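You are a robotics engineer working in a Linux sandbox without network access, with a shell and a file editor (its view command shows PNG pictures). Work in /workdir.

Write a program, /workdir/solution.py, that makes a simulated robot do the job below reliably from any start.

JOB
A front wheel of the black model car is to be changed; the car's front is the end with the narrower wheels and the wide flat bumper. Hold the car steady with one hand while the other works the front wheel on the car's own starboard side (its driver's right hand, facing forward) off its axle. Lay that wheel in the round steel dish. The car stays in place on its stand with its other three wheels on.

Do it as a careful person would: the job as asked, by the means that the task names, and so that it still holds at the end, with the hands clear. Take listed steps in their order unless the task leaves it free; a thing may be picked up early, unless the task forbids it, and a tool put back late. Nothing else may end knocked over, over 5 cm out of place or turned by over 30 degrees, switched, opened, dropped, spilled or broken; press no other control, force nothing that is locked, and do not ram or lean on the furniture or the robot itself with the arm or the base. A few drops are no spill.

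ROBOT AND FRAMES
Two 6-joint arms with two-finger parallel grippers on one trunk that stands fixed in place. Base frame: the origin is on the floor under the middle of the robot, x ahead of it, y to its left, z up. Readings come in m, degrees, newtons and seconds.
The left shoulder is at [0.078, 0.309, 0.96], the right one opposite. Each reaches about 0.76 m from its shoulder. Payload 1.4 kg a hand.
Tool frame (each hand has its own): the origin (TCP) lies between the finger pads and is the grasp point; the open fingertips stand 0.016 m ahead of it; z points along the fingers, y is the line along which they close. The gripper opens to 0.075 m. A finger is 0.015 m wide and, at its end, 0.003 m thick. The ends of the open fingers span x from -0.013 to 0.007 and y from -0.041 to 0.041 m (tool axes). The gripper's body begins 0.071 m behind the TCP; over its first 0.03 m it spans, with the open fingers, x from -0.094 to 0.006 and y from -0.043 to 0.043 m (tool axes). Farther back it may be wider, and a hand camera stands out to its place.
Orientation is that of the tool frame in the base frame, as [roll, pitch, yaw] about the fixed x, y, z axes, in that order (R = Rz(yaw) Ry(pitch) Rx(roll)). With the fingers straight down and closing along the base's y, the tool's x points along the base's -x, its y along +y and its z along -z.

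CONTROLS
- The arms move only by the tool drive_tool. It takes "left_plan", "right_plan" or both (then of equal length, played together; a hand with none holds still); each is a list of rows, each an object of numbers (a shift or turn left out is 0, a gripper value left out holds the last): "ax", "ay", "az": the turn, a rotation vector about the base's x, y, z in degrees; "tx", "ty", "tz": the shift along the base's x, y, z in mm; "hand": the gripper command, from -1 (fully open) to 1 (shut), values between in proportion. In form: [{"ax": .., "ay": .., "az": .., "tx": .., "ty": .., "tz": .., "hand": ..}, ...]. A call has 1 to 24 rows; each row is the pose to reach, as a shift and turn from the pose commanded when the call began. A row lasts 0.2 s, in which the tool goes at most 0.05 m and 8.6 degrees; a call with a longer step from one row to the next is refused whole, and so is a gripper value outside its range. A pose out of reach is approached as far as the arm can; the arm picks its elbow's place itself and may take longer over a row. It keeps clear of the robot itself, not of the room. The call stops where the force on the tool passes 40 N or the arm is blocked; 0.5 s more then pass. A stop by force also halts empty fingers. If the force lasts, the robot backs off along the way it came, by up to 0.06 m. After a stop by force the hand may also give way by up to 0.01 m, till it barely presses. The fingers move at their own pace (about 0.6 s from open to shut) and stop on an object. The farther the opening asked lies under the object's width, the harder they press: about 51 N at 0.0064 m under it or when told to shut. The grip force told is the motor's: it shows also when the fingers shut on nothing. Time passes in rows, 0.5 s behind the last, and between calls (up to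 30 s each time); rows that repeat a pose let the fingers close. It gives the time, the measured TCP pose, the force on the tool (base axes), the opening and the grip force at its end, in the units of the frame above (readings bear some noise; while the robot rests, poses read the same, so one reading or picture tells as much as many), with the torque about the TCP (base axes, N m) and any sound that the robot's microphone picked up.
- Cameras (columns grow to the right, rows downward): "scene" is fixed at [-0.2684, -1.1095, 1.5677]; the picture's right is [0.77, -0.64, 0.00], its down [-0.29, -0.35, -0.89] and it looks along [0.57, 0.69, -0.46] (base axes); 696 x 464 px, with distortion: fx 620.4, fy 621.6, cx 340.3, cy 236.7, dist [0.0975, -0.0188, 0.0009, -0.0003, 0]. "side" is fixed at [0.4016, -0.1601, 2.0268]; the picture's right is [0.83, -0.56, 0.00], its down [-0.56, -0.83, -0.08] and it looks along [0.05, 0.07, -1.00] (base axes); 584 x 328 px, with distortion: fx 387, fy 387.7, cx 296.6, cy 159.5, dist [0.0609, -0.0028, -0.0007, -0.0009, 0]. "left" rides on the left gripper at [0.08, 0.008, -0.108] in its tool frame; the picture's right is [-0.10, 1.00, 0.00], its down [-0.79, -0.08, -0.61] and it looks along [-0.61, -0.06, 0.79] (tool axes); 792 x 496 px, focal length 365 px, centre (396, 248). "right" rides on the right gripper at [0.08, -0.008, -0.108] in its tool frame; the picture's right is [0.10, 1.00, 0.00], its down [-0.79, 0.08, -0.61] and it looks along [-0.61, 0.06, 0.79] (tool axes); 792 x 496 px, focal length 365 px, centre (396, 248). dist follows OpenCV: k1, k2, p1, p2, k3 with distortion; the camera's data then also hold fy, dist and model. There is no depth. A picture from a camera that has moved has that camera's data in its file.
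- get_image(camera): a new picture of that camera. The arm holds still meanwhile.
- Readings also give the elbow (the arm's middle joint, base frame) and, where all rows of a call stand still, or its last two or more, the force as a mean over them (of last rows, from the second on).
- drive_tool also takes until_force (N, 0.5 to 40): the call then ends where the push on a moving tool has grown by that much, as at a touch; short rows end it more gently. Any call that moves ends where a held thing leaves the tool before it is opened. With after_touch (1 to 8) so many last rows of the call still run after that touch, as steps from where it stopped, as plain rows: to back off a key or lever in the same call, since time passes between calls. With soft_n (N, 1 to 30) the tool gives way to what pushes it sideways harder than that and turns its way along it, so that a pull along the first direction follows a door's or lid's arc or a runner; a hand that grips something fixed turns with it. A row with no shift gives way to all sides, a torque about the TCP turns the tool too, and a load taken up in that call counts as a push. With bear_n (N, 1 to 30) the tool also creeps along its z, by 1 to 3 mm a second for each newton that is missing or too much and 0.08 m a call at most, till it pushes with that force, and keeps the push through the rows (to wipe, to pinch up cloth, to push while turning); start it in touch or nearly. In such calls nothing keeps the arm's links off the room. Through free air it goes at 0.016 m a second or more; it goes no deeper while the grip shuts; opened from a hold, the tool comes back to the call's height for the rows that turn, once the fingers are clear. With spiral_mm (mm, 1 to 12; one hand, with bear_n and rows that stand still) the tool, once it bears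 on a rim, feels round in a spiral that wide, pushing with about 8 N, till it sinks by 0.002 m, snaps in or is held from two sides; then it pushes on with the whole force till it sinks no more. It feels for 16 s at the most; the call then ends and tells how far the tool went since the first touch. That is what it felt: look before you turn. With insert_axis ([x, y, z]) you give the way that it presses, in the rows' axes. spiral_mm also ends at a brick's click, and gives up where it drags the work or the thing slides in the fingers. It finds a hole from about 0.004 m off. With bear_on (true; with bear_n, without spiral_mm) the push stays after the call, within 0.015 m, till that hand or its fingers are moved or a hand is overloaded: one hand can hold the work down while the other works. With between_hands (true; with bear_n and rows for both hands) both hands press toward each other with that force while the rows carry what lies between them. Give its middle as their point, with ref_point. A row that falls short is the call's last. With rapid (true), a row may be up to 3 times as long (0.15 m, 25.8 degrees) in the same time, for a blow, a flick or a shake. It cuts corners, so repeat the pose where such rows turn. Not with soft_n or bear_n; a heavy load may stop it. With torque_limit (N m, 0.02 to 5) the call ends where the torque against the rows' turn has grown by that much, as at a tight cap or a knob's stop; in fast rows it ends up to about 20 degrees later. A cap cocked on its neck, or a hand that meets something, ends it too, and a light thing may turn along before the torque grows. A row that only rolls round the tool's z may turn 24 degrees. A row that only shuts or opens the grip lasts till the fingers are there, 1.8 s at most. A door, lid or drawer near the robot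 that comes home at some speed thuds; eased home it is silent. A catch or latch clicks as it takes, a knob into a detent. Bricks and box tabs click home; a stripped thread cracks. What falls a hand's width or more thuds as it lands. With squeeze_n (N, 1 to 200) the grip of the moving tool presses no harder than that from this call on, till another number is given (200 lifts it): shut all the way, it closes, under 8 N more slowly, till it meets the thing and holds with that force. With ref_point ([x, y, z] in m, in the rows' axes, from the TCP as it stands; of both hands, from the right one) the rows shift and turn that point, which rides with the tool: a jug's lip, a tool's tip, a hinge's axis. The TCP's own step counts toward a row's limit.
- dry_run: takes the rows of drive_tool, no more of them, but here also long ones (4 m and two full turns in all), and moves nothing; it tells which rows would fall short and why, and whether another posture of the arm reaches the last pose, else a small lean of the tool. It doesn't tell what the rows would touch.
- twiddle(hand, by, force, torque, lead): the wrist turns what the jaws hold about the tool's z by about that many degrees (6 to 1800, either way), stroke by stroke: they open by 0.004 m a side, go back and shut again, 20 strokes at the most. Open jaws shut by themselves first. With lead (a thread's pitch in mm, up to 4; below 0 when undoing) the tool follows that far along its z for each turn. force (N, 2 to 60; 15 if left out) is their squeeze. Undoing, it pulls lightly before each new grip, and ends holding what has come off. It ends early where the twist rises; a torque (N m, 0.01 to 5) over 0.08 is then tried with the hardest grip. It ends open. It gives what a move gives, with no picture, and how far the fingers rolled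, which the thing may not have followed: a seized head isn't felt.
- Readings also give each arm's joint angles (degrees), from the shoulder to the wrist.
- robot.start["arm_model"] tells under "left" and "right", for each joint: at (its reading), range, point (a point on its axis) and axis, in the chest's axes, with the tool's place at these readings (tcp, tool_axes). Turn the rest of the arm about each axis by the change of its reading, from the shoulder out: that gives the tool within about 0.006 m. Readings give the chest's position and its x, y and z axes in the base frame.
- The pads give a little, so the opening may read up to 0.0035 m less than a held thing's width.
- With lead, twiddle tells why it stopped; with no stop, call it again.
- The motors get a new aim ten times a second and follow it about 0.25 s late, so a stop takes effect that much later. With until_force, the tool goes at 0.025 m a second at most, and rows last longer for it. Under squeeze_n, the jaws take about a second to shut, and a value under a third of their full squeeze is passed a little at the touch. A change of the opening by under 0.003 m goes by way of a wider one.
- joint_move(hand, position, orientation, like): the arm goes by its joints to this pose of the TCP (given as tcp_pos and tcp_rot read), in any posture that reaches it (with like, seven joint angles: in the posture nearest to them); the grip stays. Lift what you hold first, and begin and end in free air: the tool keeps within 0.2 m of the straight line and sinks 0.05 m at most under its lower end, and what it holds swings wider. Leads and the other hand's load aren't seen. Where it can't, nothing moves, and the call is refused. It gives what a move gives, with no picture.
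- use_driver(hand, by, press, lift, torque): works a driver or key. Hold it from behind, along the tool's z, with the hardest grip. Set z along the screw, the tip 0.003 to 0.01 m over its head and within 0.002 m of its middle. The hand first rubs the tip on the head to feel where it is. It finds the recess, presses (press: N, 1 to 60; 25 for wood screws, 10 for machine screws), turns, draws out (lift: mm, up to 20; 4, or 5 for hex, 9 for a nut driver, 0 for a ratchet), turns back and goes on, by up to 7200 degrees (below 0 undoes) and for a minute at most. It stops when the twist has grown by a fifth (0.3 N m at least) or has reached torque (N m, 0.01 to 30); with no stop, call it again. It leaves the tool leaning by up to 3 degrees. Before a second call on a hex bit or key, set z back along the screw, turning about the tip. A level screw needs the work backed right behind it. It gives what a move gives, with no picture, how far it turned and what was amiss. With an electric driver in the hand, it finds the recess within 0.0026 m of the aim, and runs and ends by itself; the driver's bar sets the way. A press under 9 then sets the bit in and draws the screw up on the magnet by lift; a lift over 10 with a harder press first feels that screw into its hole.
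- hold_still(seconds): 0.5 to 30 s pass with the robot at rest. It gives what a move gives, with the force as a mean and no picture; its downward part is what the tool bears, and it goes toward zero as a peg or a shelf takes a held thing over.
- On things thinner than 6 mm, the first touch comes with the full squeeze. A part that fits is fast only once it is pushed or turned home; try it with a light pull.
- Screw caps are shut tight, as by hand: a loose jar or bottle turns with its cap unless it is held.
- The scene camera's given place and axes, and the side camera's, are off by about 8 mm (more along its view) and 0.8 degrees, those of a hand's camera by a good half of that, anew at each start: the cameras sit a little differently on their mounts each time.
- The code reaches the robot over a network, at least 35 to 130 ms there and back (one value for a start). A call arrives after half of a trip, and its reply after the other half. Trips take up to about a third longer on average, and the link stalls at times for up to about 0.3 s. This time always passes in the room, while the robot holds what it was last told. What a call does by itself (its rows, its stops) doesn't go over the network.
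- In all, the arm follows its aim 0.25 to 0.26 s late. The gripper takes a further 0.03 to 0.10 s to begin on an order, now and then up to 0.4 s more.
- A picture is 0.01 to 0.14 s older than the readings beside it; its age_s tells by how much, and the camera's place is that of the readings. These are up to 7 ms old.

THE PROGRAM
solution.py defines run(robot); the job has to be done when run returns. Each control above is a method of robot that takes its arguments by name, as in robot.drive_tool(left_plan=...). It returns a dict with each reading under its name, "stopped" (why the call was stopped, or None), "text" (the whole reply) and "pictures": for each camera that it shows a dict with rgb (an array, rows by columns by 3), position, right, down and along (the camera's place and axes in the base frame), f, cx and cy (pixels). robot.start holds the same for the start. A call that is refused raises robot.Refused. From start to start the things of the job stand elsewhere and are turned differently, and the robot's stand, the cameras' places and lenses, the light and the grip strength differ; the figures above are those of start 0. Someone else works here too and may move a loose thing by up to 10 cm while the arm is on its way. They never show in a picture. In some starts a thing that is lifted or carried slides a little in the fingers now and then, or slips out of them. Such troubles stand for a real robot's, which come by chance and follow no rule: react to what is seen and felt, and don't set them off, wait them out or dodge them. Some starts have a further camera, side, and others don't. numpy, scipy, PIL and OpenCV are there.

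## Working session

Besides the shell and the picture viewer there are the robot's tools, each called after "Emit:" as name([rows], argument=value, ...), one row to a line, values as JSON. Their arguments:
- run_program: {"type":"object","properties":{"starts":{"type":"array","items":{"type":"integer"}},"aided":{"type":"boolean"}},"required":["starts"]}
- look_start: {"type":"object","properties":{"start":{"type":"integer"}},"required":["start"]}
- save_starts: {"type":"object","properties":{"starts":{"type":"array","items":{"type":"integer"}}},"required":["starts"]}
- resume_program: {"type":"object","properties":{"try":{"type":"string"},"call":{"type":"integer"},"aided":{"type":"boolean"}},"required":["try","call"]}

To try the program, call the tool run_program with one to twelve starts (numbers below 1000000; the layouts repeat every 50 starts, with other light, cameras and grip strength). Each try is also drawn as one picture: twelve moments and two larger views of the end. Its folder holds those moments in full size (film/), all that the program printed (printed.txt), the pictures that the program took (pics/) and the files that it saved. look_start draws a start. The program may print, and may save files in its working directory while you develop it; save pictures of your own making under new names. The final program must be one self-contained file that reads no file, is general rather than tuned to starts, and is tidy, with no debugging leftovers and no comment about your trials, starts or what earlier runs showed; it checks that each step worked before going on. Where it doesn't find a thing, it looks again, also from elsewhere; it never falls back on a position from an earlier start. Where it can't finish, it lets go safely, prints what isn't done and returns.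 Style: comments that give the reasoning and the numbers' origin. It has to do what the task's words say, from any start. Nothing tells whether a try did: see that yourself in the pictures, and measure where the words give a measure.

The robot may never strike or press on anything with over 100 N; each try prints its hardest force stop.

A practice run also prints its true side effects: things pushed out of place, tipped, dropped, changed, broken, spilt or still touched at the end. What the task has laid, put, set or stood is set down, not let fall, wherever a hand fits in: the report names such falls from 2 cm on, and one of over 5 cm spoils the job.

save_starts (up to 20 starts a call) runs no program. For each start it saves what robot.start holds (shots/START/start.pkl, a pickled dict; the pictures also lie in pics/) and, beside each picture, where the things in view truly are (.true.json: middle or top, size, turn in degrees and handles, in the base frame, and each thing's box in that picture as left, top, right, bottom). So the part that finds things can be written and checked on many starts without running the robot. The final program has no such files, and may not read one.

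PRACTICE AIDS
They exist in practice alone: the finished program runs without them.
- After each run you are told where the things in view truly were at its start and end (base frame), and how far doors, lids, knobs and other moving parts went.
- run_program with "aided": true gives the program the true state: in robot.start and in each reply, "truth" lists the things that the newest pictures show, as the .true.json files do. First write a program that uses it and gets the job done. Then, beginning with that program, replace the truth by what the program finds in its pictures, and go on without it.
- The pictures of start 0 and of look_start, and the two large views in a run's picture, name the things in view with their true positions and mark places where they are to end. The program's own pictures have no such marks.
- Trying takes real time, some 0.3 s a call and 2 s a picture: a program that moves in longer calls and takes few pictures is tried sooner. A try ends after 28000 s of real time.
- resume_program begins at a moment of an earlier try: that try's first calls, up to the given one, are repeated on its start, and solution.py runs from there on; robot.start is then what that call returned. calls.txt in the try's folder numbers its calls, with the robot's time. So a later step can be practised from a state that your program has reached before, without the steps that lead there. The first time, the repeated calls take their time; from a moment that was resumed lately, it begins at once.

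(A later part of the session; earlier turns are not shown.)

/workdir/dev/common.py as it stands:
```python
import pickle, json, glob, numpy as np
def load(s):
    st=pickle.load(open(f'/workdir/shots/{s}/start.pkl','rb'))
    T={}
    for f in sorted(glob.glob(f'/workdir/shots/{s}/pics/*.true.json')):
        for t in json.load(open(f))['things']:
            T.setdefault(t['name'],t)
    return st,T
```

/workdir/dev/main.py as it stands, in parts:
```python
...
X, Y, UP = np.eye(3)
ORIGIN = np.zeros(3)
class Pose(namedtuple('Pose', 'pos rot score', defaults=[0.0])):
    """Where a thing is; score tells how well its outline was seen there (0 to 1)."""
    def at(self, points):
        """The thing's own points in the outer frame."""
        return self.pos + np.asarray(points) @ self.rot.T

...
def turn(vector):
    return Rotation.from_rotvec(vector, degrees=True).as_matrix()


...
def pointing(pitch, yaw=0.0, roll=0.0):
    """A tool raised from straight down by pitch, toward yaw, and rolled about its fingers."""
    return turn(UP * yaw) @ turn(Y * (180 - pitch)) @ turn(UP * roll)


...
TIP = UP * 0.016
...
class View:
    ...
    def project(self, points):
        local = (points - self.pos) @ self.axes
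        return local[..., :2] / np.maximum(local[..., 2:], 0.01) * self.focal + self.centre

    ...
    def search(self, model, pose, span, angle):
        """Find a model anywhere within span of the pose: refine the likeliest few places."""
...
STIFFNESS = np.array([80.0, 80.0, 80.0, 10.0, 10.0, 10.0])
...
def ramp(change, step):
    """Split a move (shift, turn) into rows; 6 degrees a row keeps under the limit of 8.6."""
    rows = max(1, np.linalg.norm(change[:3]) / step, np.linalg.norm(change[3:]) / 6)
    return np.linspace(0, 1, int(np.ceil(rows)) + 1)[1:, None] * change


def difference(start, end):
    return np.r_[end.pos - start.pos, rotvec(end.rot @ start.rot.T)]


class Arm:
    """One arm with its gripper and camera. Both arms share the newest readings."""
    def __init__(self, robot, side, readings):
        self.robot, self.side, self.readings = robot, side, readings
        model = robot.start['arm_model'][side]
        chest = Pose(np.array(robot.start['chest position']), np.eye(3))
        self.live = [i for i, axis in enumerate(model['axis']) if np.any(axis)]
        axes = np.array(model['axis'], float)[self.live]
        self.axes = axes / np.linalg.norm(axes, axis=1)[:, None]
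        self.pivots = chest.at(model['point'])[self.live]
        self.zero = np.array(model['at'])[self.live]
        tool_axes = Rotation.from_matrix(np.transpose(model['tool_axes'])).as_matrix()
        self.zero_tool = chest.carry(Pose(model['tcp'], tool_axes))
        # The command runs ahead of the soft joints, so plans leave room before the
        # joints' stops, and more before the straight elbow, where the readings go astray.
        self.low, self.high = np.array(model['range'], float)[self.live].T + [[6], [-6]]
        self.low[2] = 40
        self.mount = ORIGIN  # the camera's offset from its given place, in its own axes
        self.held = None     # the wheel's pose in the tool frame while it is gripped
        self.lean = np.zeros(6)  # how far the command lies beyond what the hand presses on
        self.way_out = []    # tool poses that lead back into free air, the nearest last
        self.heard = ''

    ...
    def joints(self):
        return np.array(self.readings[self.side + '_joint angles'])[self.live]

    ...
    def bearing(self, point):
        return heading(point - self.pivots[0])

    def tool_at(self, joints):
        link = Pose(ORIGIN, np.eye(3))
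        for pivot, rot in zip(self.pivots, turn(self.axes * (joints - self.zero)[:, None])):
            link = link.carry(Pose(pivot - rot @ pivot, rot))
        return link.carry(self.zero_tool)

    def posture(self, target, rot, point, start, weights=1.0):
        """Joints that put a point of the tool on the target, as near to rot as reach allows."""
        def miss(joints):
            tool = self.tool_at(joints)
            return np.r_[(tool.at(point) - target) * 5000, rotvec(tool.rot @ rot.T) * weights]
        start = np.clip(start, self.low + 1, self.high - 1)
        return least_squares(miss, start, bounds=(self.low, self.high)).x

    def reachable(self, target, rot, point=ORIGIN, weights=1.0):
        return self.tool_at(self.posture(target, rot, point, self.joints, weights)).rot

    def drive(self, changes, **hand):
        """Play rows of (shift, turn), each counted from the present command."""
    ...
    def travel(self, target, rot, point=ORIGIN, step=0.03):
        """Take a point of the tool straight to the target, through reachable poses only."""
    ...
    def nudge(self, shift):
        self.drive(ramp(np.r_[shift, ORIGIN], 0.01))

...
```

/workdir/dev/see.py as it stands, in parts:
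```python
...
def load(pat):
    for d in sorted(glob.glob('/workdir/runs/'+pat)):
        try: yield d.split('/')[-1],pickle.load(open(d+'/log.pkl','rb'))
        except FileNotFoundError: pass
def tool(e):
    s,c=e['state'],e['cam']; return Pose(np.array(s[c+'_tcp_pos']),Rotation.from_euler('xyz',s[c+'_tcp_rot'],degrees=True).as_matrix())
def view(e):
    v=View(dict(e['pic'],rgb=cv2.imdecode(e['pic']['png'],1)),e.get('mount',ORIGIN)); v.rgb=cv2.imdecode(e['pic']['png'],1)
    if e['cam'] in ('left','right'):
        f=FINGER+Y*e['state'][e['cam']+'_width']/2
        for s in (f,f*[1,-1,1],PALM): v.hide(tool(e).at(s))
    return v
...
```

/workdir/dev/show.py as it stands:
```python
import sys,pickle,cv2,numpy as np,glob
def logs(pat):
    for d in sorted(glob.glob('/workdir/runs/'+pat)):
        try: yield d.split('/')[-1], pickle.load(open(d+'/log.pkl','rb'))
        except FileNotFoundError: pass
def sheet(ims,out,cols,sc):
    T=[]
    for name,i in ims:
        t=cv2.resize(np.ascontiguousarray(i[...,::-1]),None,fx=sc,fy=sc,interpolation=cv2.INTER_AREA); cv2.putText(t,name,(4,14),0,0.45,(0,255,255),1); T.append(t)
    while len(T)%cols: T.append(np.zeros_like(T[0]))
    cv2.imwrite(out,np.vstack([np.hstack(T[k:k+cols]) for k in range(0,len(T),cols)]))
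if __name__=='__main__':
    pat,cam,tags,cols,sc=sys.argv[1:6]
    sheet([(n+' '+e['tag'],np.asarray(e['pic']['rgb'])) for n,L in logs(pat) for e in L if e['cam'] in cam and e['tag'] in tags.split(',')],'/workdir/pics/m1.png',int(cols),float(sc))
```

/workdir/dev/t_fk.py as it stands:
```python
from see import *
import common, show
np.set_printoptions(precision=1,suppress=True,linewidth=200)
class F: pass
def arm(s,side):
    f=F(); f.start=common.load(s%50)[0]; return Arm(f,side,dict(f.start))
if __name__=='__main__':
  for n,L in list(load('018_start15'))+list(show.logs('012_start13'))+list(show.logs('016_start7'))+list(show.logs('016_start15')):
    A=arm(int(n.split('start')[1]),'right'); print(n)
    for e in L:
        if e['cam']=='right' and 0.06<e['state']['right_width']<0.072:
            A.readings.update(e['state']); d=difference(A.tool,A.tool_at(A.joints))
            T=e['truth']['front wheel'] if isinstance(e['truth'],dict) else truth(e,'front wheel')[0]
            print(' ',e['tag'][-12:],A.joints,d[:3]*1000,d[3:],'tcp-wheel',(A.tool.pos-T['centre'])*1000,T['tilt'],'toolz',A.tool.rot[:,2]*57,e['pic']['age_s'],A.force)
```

View /workdir/runs/020_start191/film.png

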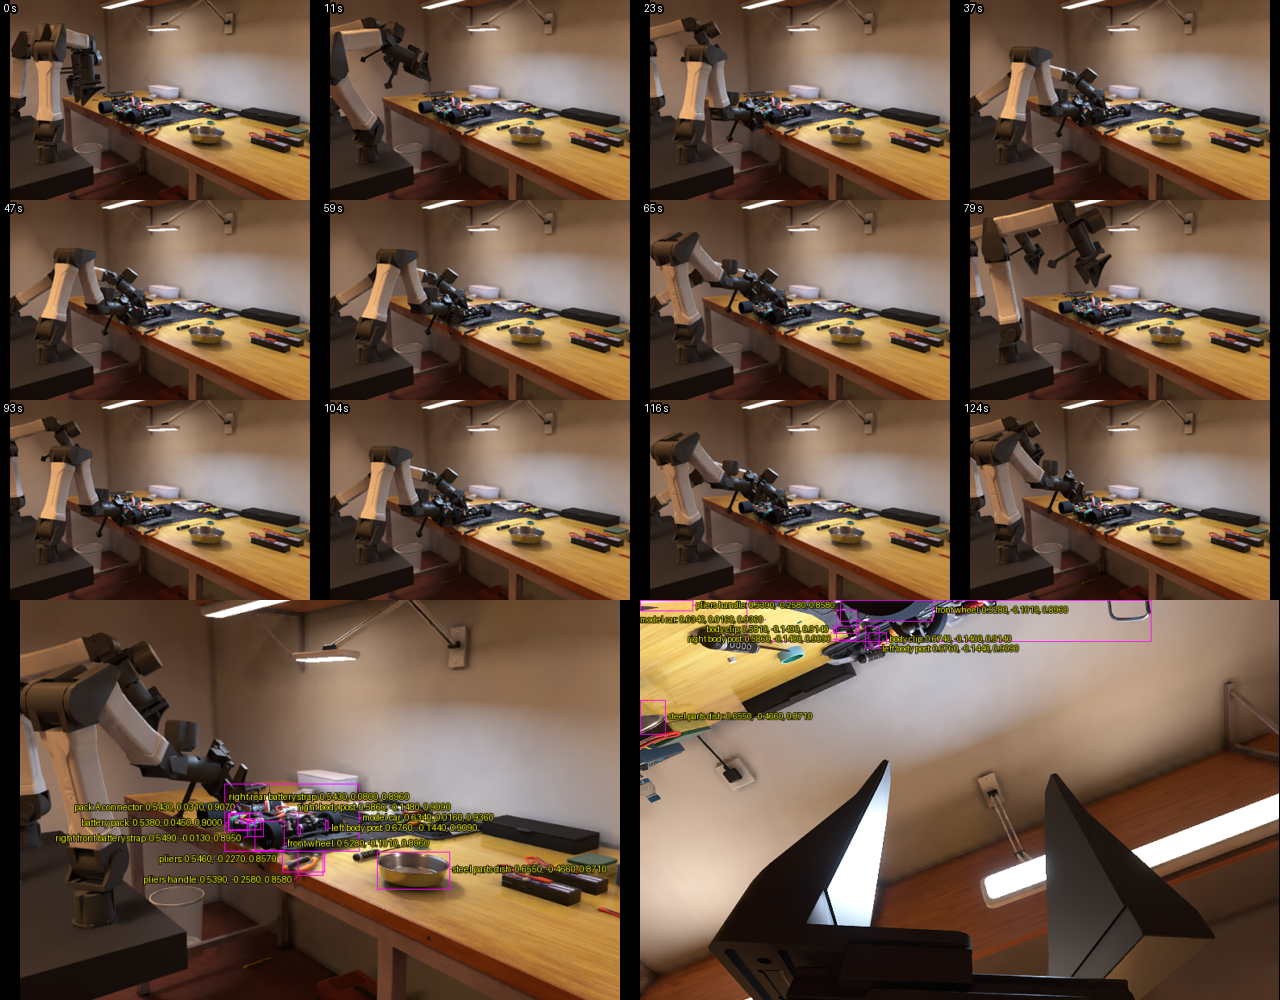

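```bash
cd /workdir; cat > dev/t_left.py <<'E'
from t_fk import *
for n,L in load(sys.argv[1]):
    print(n)
    for i,e in enumerate(L):
        if e['cam']=='left' and ('deck' in e['tag'] or 'pull' in e['tag']):
            s=e['state']; t=tool(e); T={x['name']:x for x in e['truth']}
            g=lambda k:(np.array(T[k]['centre'])*1000,T[k].get('turn',T[k].get('yaw'))) if k in T else None
            print(' ',i,e['tag'][-10:],'tip',t.at(TIP)*1000,'q',np.array(s['left_joint angles'])[[0,1,3,4,5]],'F',s['left_contact_force'],s['left_torque'],'car',g('model car'),g('right front battery strap'))
E
python dev/t_left.py '020_start*91'; python - <<'E'
import sys; sys.path.insert(0,'/workdir/dev')
from see import *
A={}
for n,L in load('020_start141'):
    for e in L[:9]:
        for t in e['truth']:
            p=(np.array(t['centre'])-[0.528,-0.097,0.896])@turn(UP*3.6)
            if -0.05<p[0]<0.25 and -0.12<p[1]<0.2: A[(t['name'],tuple((p*100).round()))]=((p*1000).round().tolist(),t.get('size'))
for k,v in A.items(): print(k[0],v)
E
```

```text
020_start191
  7 touch_deck tip [575.3 -11.9 988.5] q [34.8 38.1 61.9 33.8 90.7] F [-8.2, 4.4, -2.9] [0.03, 0.05, 0.07] car (array([634.,  19., 936.]), -90.0) (array([549., -10., 895.]), -90.0)
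  8 touch_deck tip [616.9 -54.3 942.5] q [35.7 55.3 42.9 34.3 90.8] F [4.1, -2.5, 1.4] [0.08, 0.14, 0.0] car (array([634.,  19., 936.]), -90.0) (array([549., -10., 895.]), -90.0)
  9 press_deck tip [629.6 -73.9 903.7] q [36.6 62.2 39.4 29.4 91.6] F [1.5, -1.3, 7.2] [0.06, 0.0, -0.02] car (array([634.,  19., 936.]), -90.0) (array([549., -10., 895.]), -90.0)
  14 press_deck tip [635.1 -73.4 902.8] q [36.4 63.1 38.6 28.7 91.8] F [3.7, -2.6, 9.3] [-0.2, -0.09, -0.13] car (array([635.,  19., 936.]), -90.0) (array([549., -10., 895.]), -90.0)
  15 pull_wheel tip [635.1 -74.  902.9] q [36.4 63.1 38.7 28.4 91.8] F [1.4, -0.8, 8.8] [-0.04, -0.07, 0.01] car (array([626.,  15., 936.]), -94.0) (array([538.,  -8., 895.]), -94.0)
  21 touch_deck tip [575.9 -12.2 989.6] q [34.6 38.  62.  33.5 90.3] F [-4.1, 2.8, -1.7] [0.06, -0.01, 0.07] car (array([634.,  16., 936.]), -90.0) (array([549., -13., 895.]), -90.0)
  22 touch_deck tip [607.9 -52.5 941.4] q [36.  52.4 48.2 32.3 90.7] F [-5.3, 4.8, -0.2] [0.04, 0.12, -0.05] car (array([634.,  16., 936.]), -90.0) (array([549., -13., 895.]), -90.0)
  23 press_deck tip [629.2 -74.5 904.1] q [36.8 62.5 38.8 29.9 92. ] F [2.5, -2.3, 5.0] [-0.04, -0.07, -0.05] car (array([634.,  16., 936.]), -90.0) (array([549., -13., 895.]), -90.0)
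020_start91
  7 touch_deck tip [575.5 -10.5 989.1] q [34.6 38.5 60.7 35.  90.7] F [-11.0, 6.4, -3.4] [0.02, -0.03, 0.1] car (array([634.,  19., 936.]), -90.0) (array([549., -10., 895.]), -90.0)
  8 touch_deck tip [613.2 -47.6 943.4] q [35.4 53.8 44.8 34.6 90.9] F [-9.1, 6.6, -1.6] [0.07, 0.07, -0.01] car (array([634.,  19., 936.]), -90.0) (array([549., -10., 895.]), -90.0)
  9 press_deck tip [631.3 -74.5 904. ] q [36.7 62.6 39.  29.2 91.9] F [6.8, -4.5, 6.2] [-0.01, 0.04, -0.05] car (array([634.,  19., 936.]), -90.0) (array([549., -10., 895.]), -90.0)
  13 press_deck tip [634.5 -73.5 902.4] q [36.5 63.2 38.5 28.8 92.3] F [-7.4, 6.0, 6.9] [-0.08, -0.08, -0.03] car (array([634.,  19., 936.]), -90.0) (array([549., -10., 895.]), -90.0)
  14 pull_wheel tip [635.1 -73.6 903. ] q [36.5 63.2 38.5 28.6 92.3] F [-3.4, 2.3, 7.3] [-0.1, -0.12, 0.0] car (array([626.,  14., 936.]), -94.0) (array([538.,  -9., 895.]), -94.0)
  20 touch_deck tip [575.6 -12.5 990. ] q [34.7 37.3 63.4 32.1 90.3] F [-9.4, 7.7, -4.0] [0.0, -0.01, 0.12] car (array([635.,  16., 936.]), -90.0) (array([549., -14., 895.]), -90.0)
  21 touch_deck tip [611.9 -57.6 939.2] q [36.2 54.1 45.8 32.5 90.8] F [-12.1, 9.8, -2.6] [0.01, 0.04, -0.02] car (array([635.,  16., 936.]), -90.0) (array([549., -14., 895.]), -90.0)
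  22 press_deck tip [631.2 -72.7 903.8] q [36.5 62.4 39.2 29.4 91.8] F [3.2, -2.5, 6.9] [0.05, -0.01, 0.03] car (array([635.,  16., 936.]), -90.0) (array([549., -14., 895.]), -90.0)
model car ([113.0, 109.0, 40.0], [0.428, 0.252, 0.122])
right front axle ([-6.0, -1.0, 0.0], None)
front wheel ([0.0, 0.0, 0.0], [0.069, 0.069, 0.035])
right steering knuckle ([6.0, -0.0, 0.0], None)
body clip ([50.0, -52.0, 18.0], [0.007, 0.002, 0.025])
right body post ([54.0, -51.0, 13.0], None)
right front battery strap ([26.0, 86.0, -1.0], [0.021, 0.059, 0.035])
right battery plug ([23.0, 106.0, 11.0], [0.014, 0.006, 0.02])
pack A connector ([23.0, 130.0, 11.0], None)
right rear battery strap ([26.0, 179.0, 0.0], [0.021, 0.059, 0.036])
battery pack ([19.0, 144.0, 4.0], [0.163, 0.06, 0.045])
car power switch ([67.0, 80.0, 19.0], None)
red battery lead ([21.0, 75.0, 12.0], None)
black battery lead ([27.0, 74.0, 13.0], None)
car stand ([101.0, 109.0, -33.0], [0.188, 0.153, 0.023])
cooling fan ([102.0, 126.0, 20.0], None)
```

```bash
cd /workdir; grep -l "bear_n" runs/*/solution.py | tr '\n' ' '; echo; sed -n '24,50p' runs/020_start191/calls.txt | cut -c1-110; grep -n "bear_n" runs/012_start41/solution.py runs/011*/solution.py | cut -c1-220 | head; cut -c1-200 runs/012_start41/printed.txt | sed -n 1,40p
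```

```text
runs/007_start3/solution.py 
24 36.8 s drive_tool
25 38.4 s drive_tool
26 38.4 s get_image
27 40.1 s drive_tool
28 40.9 s drive_tool
29 41.6 s drive_tool
30 42.3 s drive_tool
31 43.1 s drive_tool
32 43.1 s get_image
33 44.1 s drive_tool
34 44.8 s drive_tool
35 45.6 s drive_tool
36 45.6 s get_image
37 46.7 s drive_tool
38 47.5 s drive_tool
39 48.2 s drive_tool
40 48.3 s get_image
41 49.4 s drive_tool
42 49.4 s get_image
43 50.9 s drive_tool
44 51.9 s drive_tool
45 51.9 s get_image
46 53.2 s drive_tool
47 54.0 s drive_tool
48 54.7 s drive_tool
49 55.5 s drive_tool
50 56.2 s drive_tool
pitch 50 touch [ 3.172 -0.757 17.763]
face [ 7.659 -1.319 -2.253] 0.40597426891326904
N 8.712515873866117 [-0.018  0.031 -0.075  7.239  9.878  2.065] [-9.5  4.9  4.4]
pulled 36.0 car [0.624, 0.014, 0.936] -96.0 0 w [0.506, -0.092, 0.896] Ltip [ 0.629 -0.055  0.903] [-4.4  1.9  6.6] R [ 0.508 -0.092  0.894] [8.4 3.6 0.1]
!! 49.6 [] stopped in row 14 (right hand): the held thing left the tool; the commanded pose is now the measured one None
over [-84.793 191.981  11.974] 0.0 [0.527, -0.177, 0.896] 90 [ 0.655 -0.466  0.871]
```

```bash
cd /workdir; grep -n "bear_n" runs/007_start3/solution.py | cut -c1-220; cut -c1-260 runs/007_start3/printed.txt | grep -i -B1 -A6 "bear" | head -30
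cat > dev/exp_head.py <<'E'

import pickle
def setup(robot, s):
    np.set_printoptions(precision=1, suppress=True, linewidth=220)
    print([k for k in ('arm_model', 'truth') if k in robot.start])
    if 'arm_model' not in robot.start: robot.start['arm_model'] = ARM_MODEL
    readings = dict(robot.start)
    return Arm(robot, 'left', readings), Arm(robot, 'right', readings)
def rep(tag, L, R):
    T = {t['name']: t for t in L.readings.get('truth') or []}
    g = lambda k: ((np.array(T[k]['centre']) * 1000).round().tolist(), T[k].get('turn', T[k].get('yaw'))) if k in T else None
    print(tag, 'Ltip', L.tool.at(TIP) * 1000, L.force, 'j5 %.1f' % L.joints[3], 'R', R.tool.pos * 1000, R.force, R.readings['right_torque'], 'car', g('model car'), R.heard)
E
python - <<'E'
import sys; sys.path.insert(0,'/workdir/dev'); import common, json, numpy as np
open('/workdir/dev/exp_head.py','a').write('ARM_MODEL = '+json.dumps(common.load(41)[0]['arm_model'],default=lambda a:np.asarray(a).tolist()).replace('null','None').replace('true','True').replace('false','False')+'\n')
E
cat > dev/exp1.py <<'E'
def run(robot):
    L, R = setup(robot, 41); rep('start', L, R)
    axle = turn(UP * 4) @ X; side = turn(UP * 4) @ Y
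    R.nudge(-axle * 0.007); rep('pre', L, R)
    for ax in (side, UP, axle):
        for a in (6, -12, 6):
            R.drive(ramp(np.r_[ORIGIN, ax * a], 0.01)); rep('rock %s %d' % (ax.round(), a), L, R)
            if 'pop' in R.heard: return
    R.drive([np.r_[-axle * 0.035, ORIGIN]]); rep('tug', L, R)
E
cat dev/main.py dev/exp_head.py dev/exp1.py > solution.py
```

```text
163:    r = robot.drive_tool(left_plan=[{}] * 24, bear_n=20, bear_on=True, insert_axis=[0, 0, -1]); g.note(r, 'bear'); print(r['text'])
```

Emit:
resume_program(try="020_start191", call=44, aided=true)

```text
start 191: the program ran to its end; ended at 61 s after 11 calls; force stops 0; side effects: car is still touched; wheel front right is still touched; picture: runs/021_start191/film.png
truly, at the start (base frame, m): model car middle [0.634, 0.019, 0.936], turned -90.0 degrees; right front axle middle [0.522, -0.098, 0.896], turned to -0.0 degrees (shut 0.0, open 360.0); steel parts dish middle [0.655, -0.466, 0.871], turned 108.0 degrees; right rear axle middle [0.508, 0.194, 0.901], turned to -0.0 degrees (shut 0.0, open 360.0); rear wheel middle [0.512, 0.194, 0.901], turned -86.0 degrees; right rear battery strap middle [0.543, 0.083, 0.896], turned -90.0 degrees; pack A connector middle [0.543, 0.034, 0.907], turned to -0.0 degrees (shut 0.0, open 40.0); spur gear middle [0.568, 0.151, 0.906], turned to 0.0 degrees (shut 0.0, open 360.0); battery pack middle [0.538, 0.048, 0.9], turned -87.0 degrees; pinion gear middle [0.573, 0.118, 0.91], turned to -0.0 degrees (shut 0.0, open 360.0); right battery plug middle [0.544, 0.01, 0.907], turned 3.0 degrees; front wheel middle [0.528, -0.097, 0.896], turned -86.0 degrees; red battery lead middle [0.544, -0.021, 0.908]; right front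 battery strap middle [0.549, -0.01, 0.895], turned -90.0 degrees; right steering knuckle middle [0.534, -0.097, 0.896], turned to 0.0 degrees (shut -14.0, open 14.0); black battery lead middle [0.55, -0.021, 0.909]
truly, at the end (base frame, m): model car middle [0.617, 0.007, 0.936], turned -98.0 degrees; right front axle middle [0.489, -0.095, 0.896], turned to -2.8 degrees (shut 0.0, open 360.0); steel parts dish middle [0.655, -0.466, 0.871], turned 108.0 degrees; front wheel middle [0.495, -0.094, 0.896], turned -83.0 degrees; right steering knuckle middle [0.501, -0.094, 0.896], turned to 11.4 degrees (shut -14.0, open 14.0); car power switch middle [0.568, -0.019, 0.915], slid to 0.0 (shut 0.0, open 0.004); right body post middle [0.545, -0.149, 0.909], turned to -0.0 degrees (shut -90.0, open 90.0); red battery lead middle [0.522, -0.02, 0.907]; left body post middle [0.636, -0.158, 0.909], turned to 0.0 degrees (shut -90.0, open 90.0); black battery lead middle [0.528, -0.021, 0.909]; left steering knuckle middle [0.692, -0.11, 0.896], turned to 11.4 degrees (shut -14.0, open 14.0); front wheel middle [0.698, -0.109, 0.896], turned 97.0 degrees; right front battery strap middle [0.528, -0.01, 0.895], turned -98.0 degrees; left front battery strap middle [0.692, -0.019, 0.895], turned -98.0 degrees; cooling fan middle [0.607, 0.025, 0.916], turned to 0.0 degrees (shut 0.0, open 360.0); right battery plug middle [0.527, 0.01, 0.907], turned -5.0 degrees
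truly, parts that move: right front axle turns from 0 (shut) to 360 (open) degrees: -0 at the start, -7.4 to 2.6 on the way, -2.8 at the end; right rear axle turns from 0 (shut) to 360 (open) degrees: -0 at the start, -0 to -0 on the way, -0 at the end; pack A connector turns from 0 (shut) to 40 (open) degrees: -0 at the start, -0 to -0 on the way, -0 at the end; spur gear turns from 0 (shut) to 360 (open) degrees: 0 at the start, 0 to 0 on the way, 0 at the end; pinion gear turns from 0 (shut) to 360 (open) degrees: -0 at the start, -0 to -0 on the way, -0 at the end; right steering knuckle turns from -14 (shut) to 14 (open) degrees: 0 at the start, -2.5 to 11.4 on the way, 11.4 at the end; right body post turns from -90 (shut) to 90 (open) degrees: -0 at the start, -0 to -0 on the way, -0 at the end; pliers handle turns from 0 (shut) to 32 (open) degrees: 0 at the start, 0 to 0 on the way, 0 at the end
['arm_model', 'truth']
start Ltip [634.9 -73.4 902.8] [ 4.  -2.5  8.1] j5 28.7 R [ 526.  -100.2  894.7] [-3.  -1.1  0.8] [0.06, -0.13, -0.07] car ([635.0, 19.0, 936.0], -90.0) 
pre Ltip [634.9 -73.3 902.6] [ 1.5 -1.5  9. ] j5 28.6 R [525.  -98.7 895.2] [8.1 3.5 0.9] [-0.09, 0.21, -0.08] car ([634.0, 19.0, 936.0], -90.0) 
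rock [-0.  1.  0.] 6 Ltip [635.  -73.4 902.6] [ 1.9 -0.7  8.3] j5 28.6 R [525.1 -98.8 895.9] [4.7 3.2 0.6] [-0.02, -0.32, -0.01] car ([634.0, 19.0, 936.0], -90.0) 
rock [-0.  1.  0.] -12 Ltip [635.1 -73.4 902.7] [ 2.2 -2.2  9. ] j5 28.5 R [523.7 -99.  894.4] [5.7 0.9 4.4] [-0.05, 0.54, -0.04] car ([634.0, 19.0, 936.0], -90.0) 
rock [-0.  1.  0.] 6 Ltip [635.2 -73.4 902.7] [ 0.3 -0.6  8.8] j5 28.5 R [523.9 -98.5 895.3] [ 2.4  0.  -0.6] [0.05, -0.54, 0.04] car ([634.0, 19.0, 936.0], -90.0) 
rock [0. 0. 1.] 6 Ltip [635.4 -73.4 902.6] [-0.2 -0.7  9.9] j5 28.4 R [525.  -99.8 895. ] [2.2 1.8 0.1] [0.15, -0.42, -0.06] car ([634.0, 19.0, 936.0], -90.0) 
rock [0. 0. 1.] -12 Ltip [635.5 -73.4 902.6] [ 0.4 -0.8  8.8] j5 28.3 R [523.1 -97.8 895.3] [ 3.  -0.3  0.2] [-0.04, -0.43, 0.06] car ([634.0, 19.0, 936.0], -90.0) 
rock [0. 0. 1.] 6 Ltip [635.5 -73.4 902.4] [-1.6  0.8  7.2] j5 28.3 R [524.3 -99.8 895. ] [2.9 2.5 0.2] [-0.07, 0.0, -0.1] car ([634.0, 19.0, 936.0], -90.0) 
rock [1. 0. 0.] 6 Ltip [635.7 -73.4 902.6] [ 0.8 -0.6  9. ] j5 28.2 R [524.2 -99.7 894.8] [ 4.6  1.5 -0.3] [-0.1, -0.34, -0.07] car ([634.0, 19.0, 936.0], -90.0) 
rock [1. 0. 0.] -12 Ltip [635.7 -73.4 902.5] [ 0.2 -0.7  7.9] j5 28.2 R [523.5 -98.1 895.7] [ 3.1 -0.5 -0.8] [0.14, -0.29, 0.0] car ([634.0, 19.0, 936.0], -90.0) 
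rock [1. 0. 0.] 6 Ltip [635.9 -73.4 902.5] [ 0.7 -0.3  8.1] j5 28.2 R [524.1 -99.7 895.4] [ 4.6  2.8 -0.5] [-0.09, -0.31, -0.08] car ([634.0, 19.0, 936.0], -90.0) 
tug Ltip [631.7 -78.1 902.7] [ 1.1 -1.4  9.5] j5 28.6 R [491.8 -96.4 895.5] [11.5  4.5  0.2] [-0.14, 0.21, 0.07] car ([617.0, 7.0, 936.0], -98.0)
```

```bash
cd /workdir; tail -25 runs/007_start3/printed.txt | cut -c1-250; python - <<'E'
import sys; sys.path.insert(0,'dev')
from see import *
ims=[]
for pat,i in (('019_start75',7),('020_start191',7)):
  for n,L in load(pat):
    v=view(L[i]); car=Pose(*L[i]['fits'][-1][2]); c=v.project(car.at([0.095,-0.005,0.01])).astype(int)
    im=(255*(v.rgb/255.)**0.6).astype(np.uint8); k=3.4; x0,y0=c[0]-140,max(0,c[1]-120)
    im=cv2.resize(im[y0:y0+220,x0:x0+280],None,fx=k,fy=k,interpolation=cv2.INTER_CUBIC)
    for x in (0.06,0.08,0.1,0.12,0.14):
        for y in (0,0.02,0.04):
            u=((v.project(car.at([x,y,0.016]))-[x0,y0]+.5)*k).astype(int); cv2.circle(im,tuple(u.tolist()),3,(255,255,0),-1)
    ims.append((n,im))
sheet(ims,'pics/m1.png',2,1)
E
```

```text
 left t 16.6 pos [ 0.5539 -0.0132  0.9528] err [-2.3 -0.8  3. ] [-0.   0.   0.2] F [-3.2, 2.6, 0.1] T [0.05, 0.0, 0.04] w 0.0 38.6 None []
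t: 22.2
left_tcp_pos: [0.5727, -0.0257, 0.9275]
left_tcp_rot: [144.7, 30.0, 93.3]
left_contact_force: [-0.6, -1.0, 10.5]
left_mean force: [1.61, -2.26, 8.93]
left_still pressing with: 20
left_torque: [-0.01, 0.15, 0.01]
left_width: 0.0
left_gripper_force: 38.3
left_joint angles: [36.0, 45.9, 0.0, 63.3, 25.9, 92.9, -42.2]
left_elbow: [0.23, 0.1771, 1.144]
right_tcp_pos: [0.358, -0.0543, 0.8985]
right_tcp_rot: [179.7, 54.9, -176.4]
right_contact_force: [0.2, -0.9, 1.0]
right_mean force: [0.16, -0.72, 1.87]
right_torque: [-0.05, 0.05, 0.08]
right_width: 0.075
right_gripper_force: 0.2
right_joint angles: [51.7, 4.7, 0.0, 132.6, -1.0, 127.3, 32.6]
right_elbow: [0.0859, -0.2671, 1.2229]
left joints allow a turn about the tool's z of: [70.0, -160.0]
chest position: [-0.0002, 0.0003, 0.96]
chest axes: [[1.0, 0.0, 0.0003], [0.0, 1.0, -0.0001], [-0.0003, 0.0001, 1.0]]
[('model car', [0.586, 0.069, 0.936], -89.0, 0), ('front wheel', [0.481, -0.049, 0.896], -86.0, 90)] L [0.5727, -0.0257, 0.9275] [-0.6, -1.0, 10.5]
```

View /workdir/pics/m1.png

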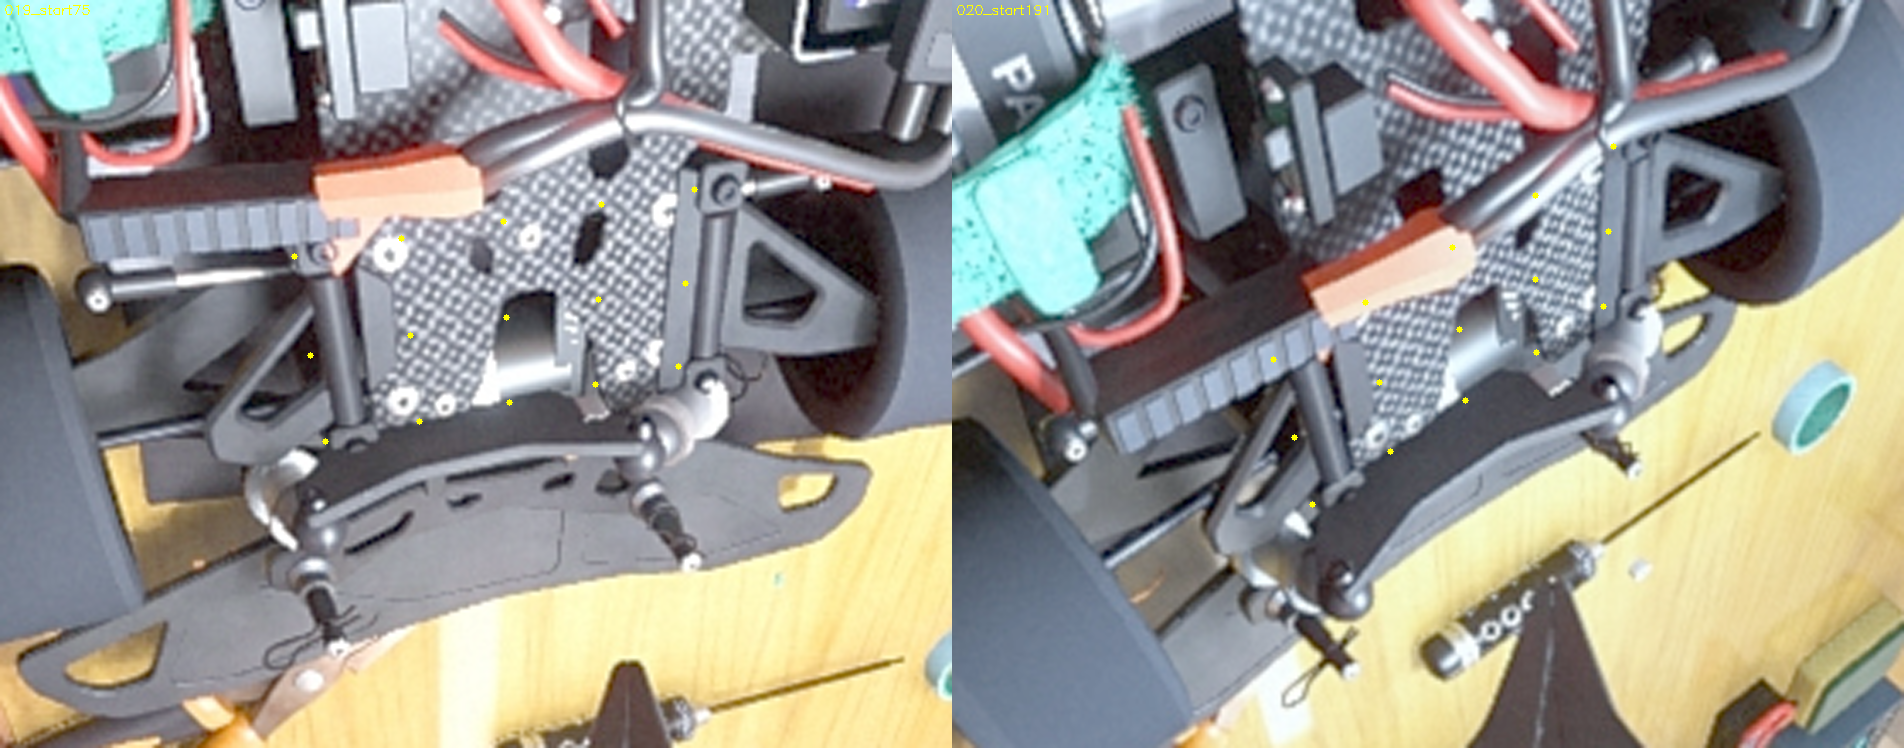

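```bash
cd /workdir; cat dev/job_dry.py | cut -c1-220; sed -n '17,24p' runs/020_start191/calls.txt; python - <<'E'
import sys; sys.path.insert(0,'dev')
from see import *
for n,L in load('020_start191'):
    f=L[8]['fits'][-1][2]; w=L[6]['fits'][-1][2]
    open('dev/exp_191.py','w').write('CARP = Pose(np.array(%r), np.array(%r))\nMOUNT = np.array(%r)\nRMOUNT = np.array(%r)\nWP = np.array(%r)\n'%(f[0].tolist(),f[1].tolist(),L[8]['mount'].tolist(),L[6]['mount'].tolist(),w[0].tolist()))
E
cat > dev/exp1.py <<'E'
def run(robot):
    L, R = setup(robot, 41); car = CARP
    R.nudge(-X * 0.05)
    for y in (0.025, 0.04, 0.01):
        out = []
        for x in (0.105, 0.085, 0.072, 0.062, 0.052, 0.04):
            spot = car.at([x, y, 0.016])
            rot = L.reachable(spot + UP * 0.015, pointing(24, L.bearing(spot), 53), TIP)
            try:
                L.travel(spot + UP * 0.025, rot, TIP, 0.015)
                L.travel(spot + UP * 0.012, rot, TIP, 0.01)
                L.drive(ramp(np.r_[0, 0, -0.03, ORIGIN], 0.006))
            except Setback as why: print(why)
            out.append('%d: %s p%d' % (x * 1000, ((L.tool.at(TIP) - car.pos) @ car.rot * 1000).round(), np.degrees(np.arccos(-L.tool.rot[2, 2]))))
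            L.drive(ramp(np.r_[0, 0, 0.045, ORIGIN], 0.015))
        print(y, ' | '.join(out))
    rep('end', L, R)
E
cat dev/main.py dev/exp_head.py dev/exp_191.py dev/exp1.py > solution.py
```

```text
import re
def run(robot):
    g = Rig(robot); L, Rr = g.left, g.right
    RC = turn(UP, 3.6); a = RC[:, 0]
    w = np.array(g.T['model car']['centre']) + [-.106, -.116, -.04]
    face = w - a * 0.0175
    R = turn(a, 14) @ ori(76, 3.6)
    Rr.travel(face - a * 0.09 + UP * 0.12, R); Rr.travel(face - a * 0.09, R)
    spot = w + RC @ [0.09, 0.025, 0.016]
    RL = L.fk(L.posture(spot + UP * 0.02, ori(24, L.azimuth(spot), 55), TIP))[1]
    L.travel([0.36, 0.17, 1.08], ori(45)); L.travel(spot - RL[:, 2] * 0.03 + UP * 0.05, RL, TIP, grip=1)
    def row(A, p, Q): return dict(zip(('tx', 'ty', 'tz', 'ax', 'ay', 'az'), map(float, np.r_[(p - A.pos) * 1000, rotvec(Q @ A.rot.T)])))
    RS = [(82, 14), (76, 0), (76, 10), (76, 20), (76, 30), (70, 10), (70, 20), (70, 30)]
    print(RS)
    for X, dy, roll in [(0.09, 0, 35), (0.09, 0, 45), (0.09, 0, 55), (0.09, 0, 62), (0.09, 0, 75), (0.10, 0, 45), (0.10, 0, 55), (0.09, -10, 45), (0.09, -10, 55)]:
        spot = w + RC @ [X, 0.025, 0.016]
        RL = L.fk(L.posture(spot + UP * 0.02, ori(24, L.azimuth(spot) + dy, roll), TIP))[1]
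        q = L.posture(spot, RL, TIP); F = RC @ [0.5, -0.15, -1]; N = min(15, 6.7 / np.abs(L.give(q, F)).max())
        lrow = row(L, *L.fk(q + L.give(q, F * N))); out = []
        for pitch, tw in RS:
            R = turn(a, tw) @ ori(pitch, 3.6); depths = np.arange(-40, 52, 4)
            r = robot.dry_run(left_plan=[lrow] * len(depths), right_plan=[row(Rr, face + a * d / 1000, R) for d in depths])
            m = re.search(r'rows? (\d+)', r['text'])
            out.append(int(depths[int(m.group(1)) - 1]) if m else None)
        print(X, dy, roll, q.round(), round(N), out)
    print(r['text'][:500])
17 25.5 s get_image
18 27.4 s drive_tool
19 30.7 s drive_tool
20 30.7 s get_image
21 32.9 s drive_tool
22 32.9 s get_image
23 35.4 s drive_tool
24 36.8 s drive_tool
```

Emit:
resume_program(try="020_start191", call=22, aided=true)

```text
start 191: the program ran to its end; ended at 118 s after 73 calls; force stops 0; side effects: none; picture: runs/022_start191/film.png
truly, at the start (base frame, m): model car middle [0.634, 0.019, 0.936], turned -90.0 degrees; right front axle middle [0.522, -0.098, 0.896], turned to -0.0 degrees (shut 0.0, open 360.0); steel parts dish middle [0.655, -0.466, 0.871], turned 108.0 degrees; right rear axle middle [0.508, 0.194, 0.901], turned to -0.0 degrees (shut 0.0, open 360.0); rear wheel middle [0.512, 0.194, 0.901], turned -86.0 degrees; right rear battery strap middle [0.543, 0.083, 0.896], turned -90.0 degrees; pack A connector middle [0.543, 0.034, 0.907], turned to -0.0 degrees (shut 0.0, open 40.0); spur gear middle [0.568, 0.151, 0.906], turned to 0.0 degrees (shut 0.0, open 360.0); battery pack middle [0.538, 0.048, 0.9], turned -87.0 degrees; pinion gear middle [0.573, 0.118, 0.91], turned to -0.0 degrees (shut 0.0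, open 360.0); right battery plug middle [0.544, 0.01, 0.907], turned 3.0 degrees; front wheel middle [0.528, -0.097, 0.896], turned -86.0 degrees; red battery lead middle [0.544, -0.021, 0.908]; right front battery strap middle [0.549, -0.01, 0.895], turned -90.0 degrees; right steering knuckle middle [0.534, -0.097, 0.896], turned to 0.0 degrees (shut -14.0, open 14.0); black battery lead middle [0.55, -0.021, 0.909]
truly, at the end (base frame, m): model car middle [0.64, 0.017, 0.936], turned -87.0 degrees; right front axle middle [0.535, -0.106, 0.896], turned to -4.5 degrees (shut 0.0, open 360.0); steel parts dish middle [0.655, -0.466, 0.871], turned 108.0 degrees; right steering knuckle middle [0.546, -0.105, 0.896], turned to -0.2 degrees (shut -14.0, open 14.0); front wheel middle [0.541, -0.106, 0.896], turned -83.0 degrees; black battery lead middle [0.558, -0.028, 0.909]; red battery lead middle [0.552, -0.029, 0.908]; body clip middle [0.596, -0.151, 0.914], turned -62.0 degrees; right body post middle [0.601, -0.15, 0.909], turned to -0.0 degrees (shut -90.0, open 90.0); car power switch middle [0.597, -0.018, 0.915], slid to 0.0 (shut 0.0, open 0.004); right front battery strap middle [0.556, -0.018, 0.895], turned -87.0 degrees; right battery plug middle [0.551, 0.002, 0.907], turned 7.0 degrees; pack A connector middle [0.548, 0.027, 0.907], turned to -0.0 degrees (shut 0.0, open 40.0); battery pack middle [0.542, 0.04, 0.9], turned -83.0 degrees; left body post middle [0.691, -0.141, 0.909], turned to 0.0 degrees (shut -90.0, open 90.0); car stand middle [0.622, 0.017, 0.863], turned -90.0 degrees
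truly, parts that move: right front axle turns from 0 (shut) to 360 (open) degrees: -0 at the start, -9.8 to 0.1 on the way, -4.5 at the end; right rear axle turns from 0 (shut) to 360 (open) degrees: -0 at the start, -0 to -0 on the way, -0 at the end; pack A connector turns from 0 (shut) to 40 (open) degrees: -0 at the start, -0 to -0 on the way, -0 at the end; spur gear turns from 0 (shut) to 360 (open) degrees: 0 at the start, 0 to 0 on the way, 0 at the end; pinion gear turns from 0 (shut) to 360 (open) degrees: -0 at the start, -0 to -0 on the way, -0 at the end; right steering knuckle turns from -14 (shut) to 14 (open) degrees: 0 at the start, -0.2 to 0 on the way, -0.2 at the end; right body post turns from -90 (shut) to 90 (open) degrees: -0 at the start, -0 to -0 on the way, -0 at the end; pliers handle turns from 0 (shut) to 32 (open) degrees: 0 at the start, 0 to 0 on the way, 0 at the end
['arm_model', 'truth']
0.025 105: [112.  17.  22.] p53 | 85: [89. 21. 21.] p48 | 72: [74. 25. 20.] p45 | 62: [64. 23. 21.] p44 | 52: [53. 24.  8.] p41 | 40: [44. 22. 14.] p40
0.04 105: [113.  33.  22.] p51 | 85: [89. 34. 22.] p47 | 72: [75. 36. 20.] p44 | 62: [61. 38. 13.] p41 | 52: [52. 36.  6.] p39 | 40: [41. 39. 10.] p37
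0.01 105: [115.   4.  42.] p57 | 85: [87. 10. 25.] p49 | 72: [70.  9. 20.] p46 | 62: [66.  3. 20.] p47 | 52: [56.  4. 14.] p45 | 40: [46.  2. 22.] p44
end Ltip [572.  -90.2 939.8] [-5.1  4.1 -1.3] j5 44.9 R [ 429.3 -100.2  887.4] [ 0.6  0.3 -0.5] [-0.02, 0.06, 0.05] car ([640.0, 17.0, 936.0], -87.0)
```

```bash
cd /workdir; cat >> dev/exp_head.py <<'E'
def give(self, joints, force):
    levers = np.array([self.tool_at(joints + d).at(TIP) - self.tool_at(joints - d).at(TIP) for d in np.eye(6) / 2]) / np.radians(1)
    return np.degrees(levers @ force / STIFFNESS)
E
cat > dev/exp1.py <<'E'
import re
def run(robot):
    L, R = setup(robot, 41); car = CARP; lv = turn(UP * 4); a = lv @ X
    def row(A, P): return dict(zip(('tx', 'ty', 'tz', 'ax', 'ay', 'az'), map(float, difference(A.tool, P) * [1000, 1000, 1000, 1, 1, 1])))
    L.low[2] = 35
    RS = [(76, 24), (76, 32), (76, 40), (82, 24), (82, 32), (82, 40)]; print(RS)
    for x, y, roll in [(0.096, 0.025, 53), (0.076, 0.033, 53), (0.076, 0.033, 43), (0.076, 0.033, 33)]:
        spot = car.at([x, y, 0.021]); rot = L.reachable(spot + UP * 0.01, pointing(24, L.bearing(spot), roll), TIP)
        q = L.posture(spot, rot, TIP, L.joints); g = give(L, q, lv @ [0.4, -0.2, -1]); g *= 7 / np.abs(g).max(); out = []
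        for pitch, tw in RS:
            Q = turn(a * tw) @ pointing(pitch, 4); depths = np.arange(-40, 52, 4)
            r = robot.dry_run(left_plan=[row(L, L.tool_at(q + g))] * len(depths), right_plan=[row(R, Pose(WP + a * (d - 11) / 1000, Q)) for d in depths])
            m = re.search(r'rows? (\d+)', r['text']); out.append(int(depths[int(m.group(1)) - 1]) if m else None)
        print(x, y, roll, 'pitch %.0f' % np.degrees(np.arccos(-rot[2, 2])), out)
    R.nudge(-X * 0.05)
    for slant in (0.25, 0.4, 0.55):
        spot = car.at([0.076, 0.033, 0.021]); rot = L.reachable(spot + UP * 0.01, pointing(24, L.bearing(spot), 45), TIP)
        L.travel(spot + UP * 0.025, rot, TIP, 0.015); L.travel(spot + UP * 0.012, rot, TIP, 0.01); print('air', L.joints, L.force)
        L.travel(spot - UP * 0.004, rot, TIP, 0.005); q = L.joints; now = np.zeros(6); print('touch', q, 'plan', L.posture(spot - UP * 0.004, rot, TIP, q))
        f = turn(UP * -18) @ [slant, 0, -1]
        for N in range(6, 30, 2):
            g = give(L, q, f * N); new = difference(L.tool_at(q), L.tool_at(q + g)); why = ''
            try: L.drive(ramp(new - now, 0.012))
            except Setback as w: why = 'BLOCKED'
            now = new
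            print(slant, N, ((L.tool.at(TIP) - car.pos) @ car.rot * 1000).round(1), 'err', (q + g - L.joints)[:5], 'deep %.0f' % (1000 * np.linalg.norm(new[:3])), L.force, why)
            if why: break
        L.drive(ramp(np.r_[0, 0, 0.045, ORIGIN] - (0 if why else now), 0.015))
    rep('end', L, R)
E
cat dev/main.py dev/exp_head.py dev/exp_191.py dev/exp1.py > solution.py
```

```text
(no output)
```

Emit:
resume_program(try="020_start191", call=22, aided=true)

```text
start 191: the program ran to its end; ended at 61 s after 46 calls; force stops 0; side effects: none; picture: runs/023_start191/film.png
truly, at the start (base frame, m): model car middle [0.634, 0.019, 0.936], turned -90.0 degrees; right front axle middle [0.522, -0.098, 0.896], turned to -0.0 degrees (shut 0.0, open 360.0); steel parts dish middle [0.655, -0.466, 0.871], turned 108.0 degrees; right rear axle middle [0.508, 0.194, 0.901], turned to -0.0 degrees (shut 0.0, open 360.0); rear wheel middle [0.512, 0.194, 0.901], turned -86.0 degrees; right rear battery strap middle [0.543, 0.083, 0.896], turned -90.0 degrees; pack A connector middle [0.543, 0.034, 0.907], turned to -0.0 degrees (shut 0.0, open 40.0); spur gear middle [0.568, 0.151, 0.906], turned to 0.0 degrees (shut 0.0, open 360.0); battery pack middle [0.538, 0.048, 0.9], turned -87.0 degrees; pinion gear middle [0.573, 0.118, 0.91], turned to -0.0 degrees (shut 0.0, open 360.0); right battery plug middle [0.544, 0.01, 0.907], turned 3.0 degrees; front wheel middle [0.528, -0.097, 0.896], turned -86.0 degrees; red battery lead middle [0.544, -0.021, 0.908]; right front battery strap middle [0.549, -0.01, 0.895], turned -90.0 degrees; right steering knuckle middle [0.534, -0.097, 0.896], turned to 0.0 degrees (shut -14.0, open 14.0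); black battery lead middle [0.55, -0.021, 0.909]
truly, at the end (base frame, m): model car middle [0.634, 0.019, 0.936], turned -90.0 degrees; right front axle middle [0.522, -0.098, 0.896], turned to 0.0 degrees (shut 0.0, open 360.0); steel parts dish middle [0.655, -0.466, 0.871], turned 108.0 degrees; car power switch middle [0.59, -0.013, 0.915], slid to 0.0 (shut 0.0, open 0.004); front wheel middle [0.528, -0.097, 0.896], turned -86.0 degrees; right steering knuckle middle [0.534, -0.097, 0.896], turned to 0.0 degrees (shut -14.0, open 14.0); right body post middle [0.586, -0.145, 0.909], turned to -0.0 degrees (shut -90.0, open 90.0); black battery lead middle [0.55, -0.021, 0.909]; body clip middle [0.581, -0.146, 0.914], turned -65.0 degrees; red battery lead middle [0.544, -0.021, 0.908]; left body post middle [0.676, -0.141, 0.909], turned to 0.0 degrees (shut -90.0, open 90.0); right front battery strap middle [0.549, -0.01, 0.895], turned -90.0 degrees; right battery plug middle [0.544, 0.01, 0.907], turned 4.0 degrees; left steering knuckle middle [0.725, -0.085, 0.896], turned to 0.0 degrees (shut -14.0, open 14.0); front wheel middle [0.731, -0.085, 0.896], turned 94.0 degrees; pack A connector middle [0.543, 0.034, 0.907], turned to -0.0 degrees (shut 0.0, open 40.0)
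truly, parts that move: right front axle turns from 0 (shut) to 360 (open) degrees: -0 at the start, -0 to -0 on the way, 0 at the end; right rear axle turns from 0 (shut) to 360 (open) degrees: -0 at the start, -0 to -0 on the way, -0 at the end; pack A connector turns from 0 (shut) to 40 (open) degrees: -0 at the start, -0 to -0 on the way, -0 at the end; spur gear turns from 0 (shut) to 360 (open) degrees: 0 at the start, 0 to 0 on the way, 0 at the end; pinion gear turns from 0 (shut) to 360 (open) degrees: -0 at the start, -0 to -0 on the way, -0 at the end; right steering knuckle turns from -14 (shut) to 14 (open) degrees: 0 at the start, 0 to 0 on the way, 0 at the end; car power switch slides from 0 (shut) to 4 (open) mm: 0 at the start, 0 to 0 on the way, 0 at the end; right body post turns from -90 (shut) to 90 (open) degrees: -0 at the start, -0 to -0 on the way, -0 at the end
['arm_model', 'truth']
[(76, 24), (76, 32), (76, 40), (82, 24), (82, 32), (82, 40)]
0.096 0.025 53 pitch 47 [24, 28, 32, 24, 32, 32]
0.076 0.033 53 pitch 42 [20, 24, None, 20, 28, 36]
0.076 0.033 43 pitch 44 [28, 48, None, 32, 48, None]
0.076 0.033 33 pitch 45 [40, None, None, 48, None, None]
air [ 36.5  60.1  36.7  39.5  90.2 -44.9] [-5.5  4.1 -1.2]
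touch [ 36.6  60.5  37.8  38.1  90.4 -44.9] plan [ 36.5  60.2  39.5  36.8  90.5 -44.9]
0.25 6 [81.9 27.4 20.3] err [-0.2  2.1  1.2  6.2 -0.6] deep 52 [ 3.7 -1.4  6.6] 
0.25 8 [82.8 28.  19.9] err [-0.2  2.6  2.5  6.9 -0.8] deep 69 [ 0.6 -0.7  7.7] 
0.25 10 [88.9 23.8 26.7] err [-0.2  3.4  3.2 10.1 -1.2] deep 86 [ 5.  -3.6  1.7] BLOCKED
air [ 36.5  59.9  35.3  40.4  90.4 -45. ] [0.1 0.6 0.5]
touch [ 36.5  60.7  37.3  38.6  90.5 -44.7] plan [ 36.5  60.2  39.5  36.8  90.5 -44.9]
0.4 6 [81.4 29.8 20.1] err [-0.2  2.5  0.1  5.4 -0.2] deep 47 [-1.6  0.8  6.5] 
0.4 8 [85.1 27.8 19.9] err [-0.3  2.7  1.5  6.7 -0.5] deep 63 [ 1.5 -2.3  7.4] 
0.4 10 [93.2 21.  26.8] err [-0.4  3.1  2.5 10.5 -0.7] deep 78 [ 3.6 -2.7  2.4] BLOCKED
air [ 36.6  61.9  32.1  43.4  90.4 -44.7] [ 2.6 -2.   1.2]
touch [ 36.5  60.6  37.8  37.6  90.6 -45. ] plan [ 36.5  60.2  39.5  36.8  90.5 -44.9]
0.55 6 [83.8 30.3 20.4] err [-0.2  2.5  0.1  4.2 -0.1] deep 44 [-7.3  4.2  4.9] 
0.55 8 [88.3 28.4 19.8] err [-0.3  2.4  1.8  5.2 -0.2] deep 58 [-8.5  6.9  3.8] 
0.55 10 [98.1 22.1 26.5] err [-0.3  2.5  3.1  8.8 -0.6] deep 72 [ 2.8 -3.8  0.7] BLOCKED
end Ltip [621.4 -66.5 935.3] [ 2.6 -0.6  0.6] j5 47.5 R [ 430.2 -101.4  885.9] [ 0.3 -0.6  0.3] [-0.02, -0.04, -0.02] car ([634.0, 19.0, 936.0], -90.0)
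```

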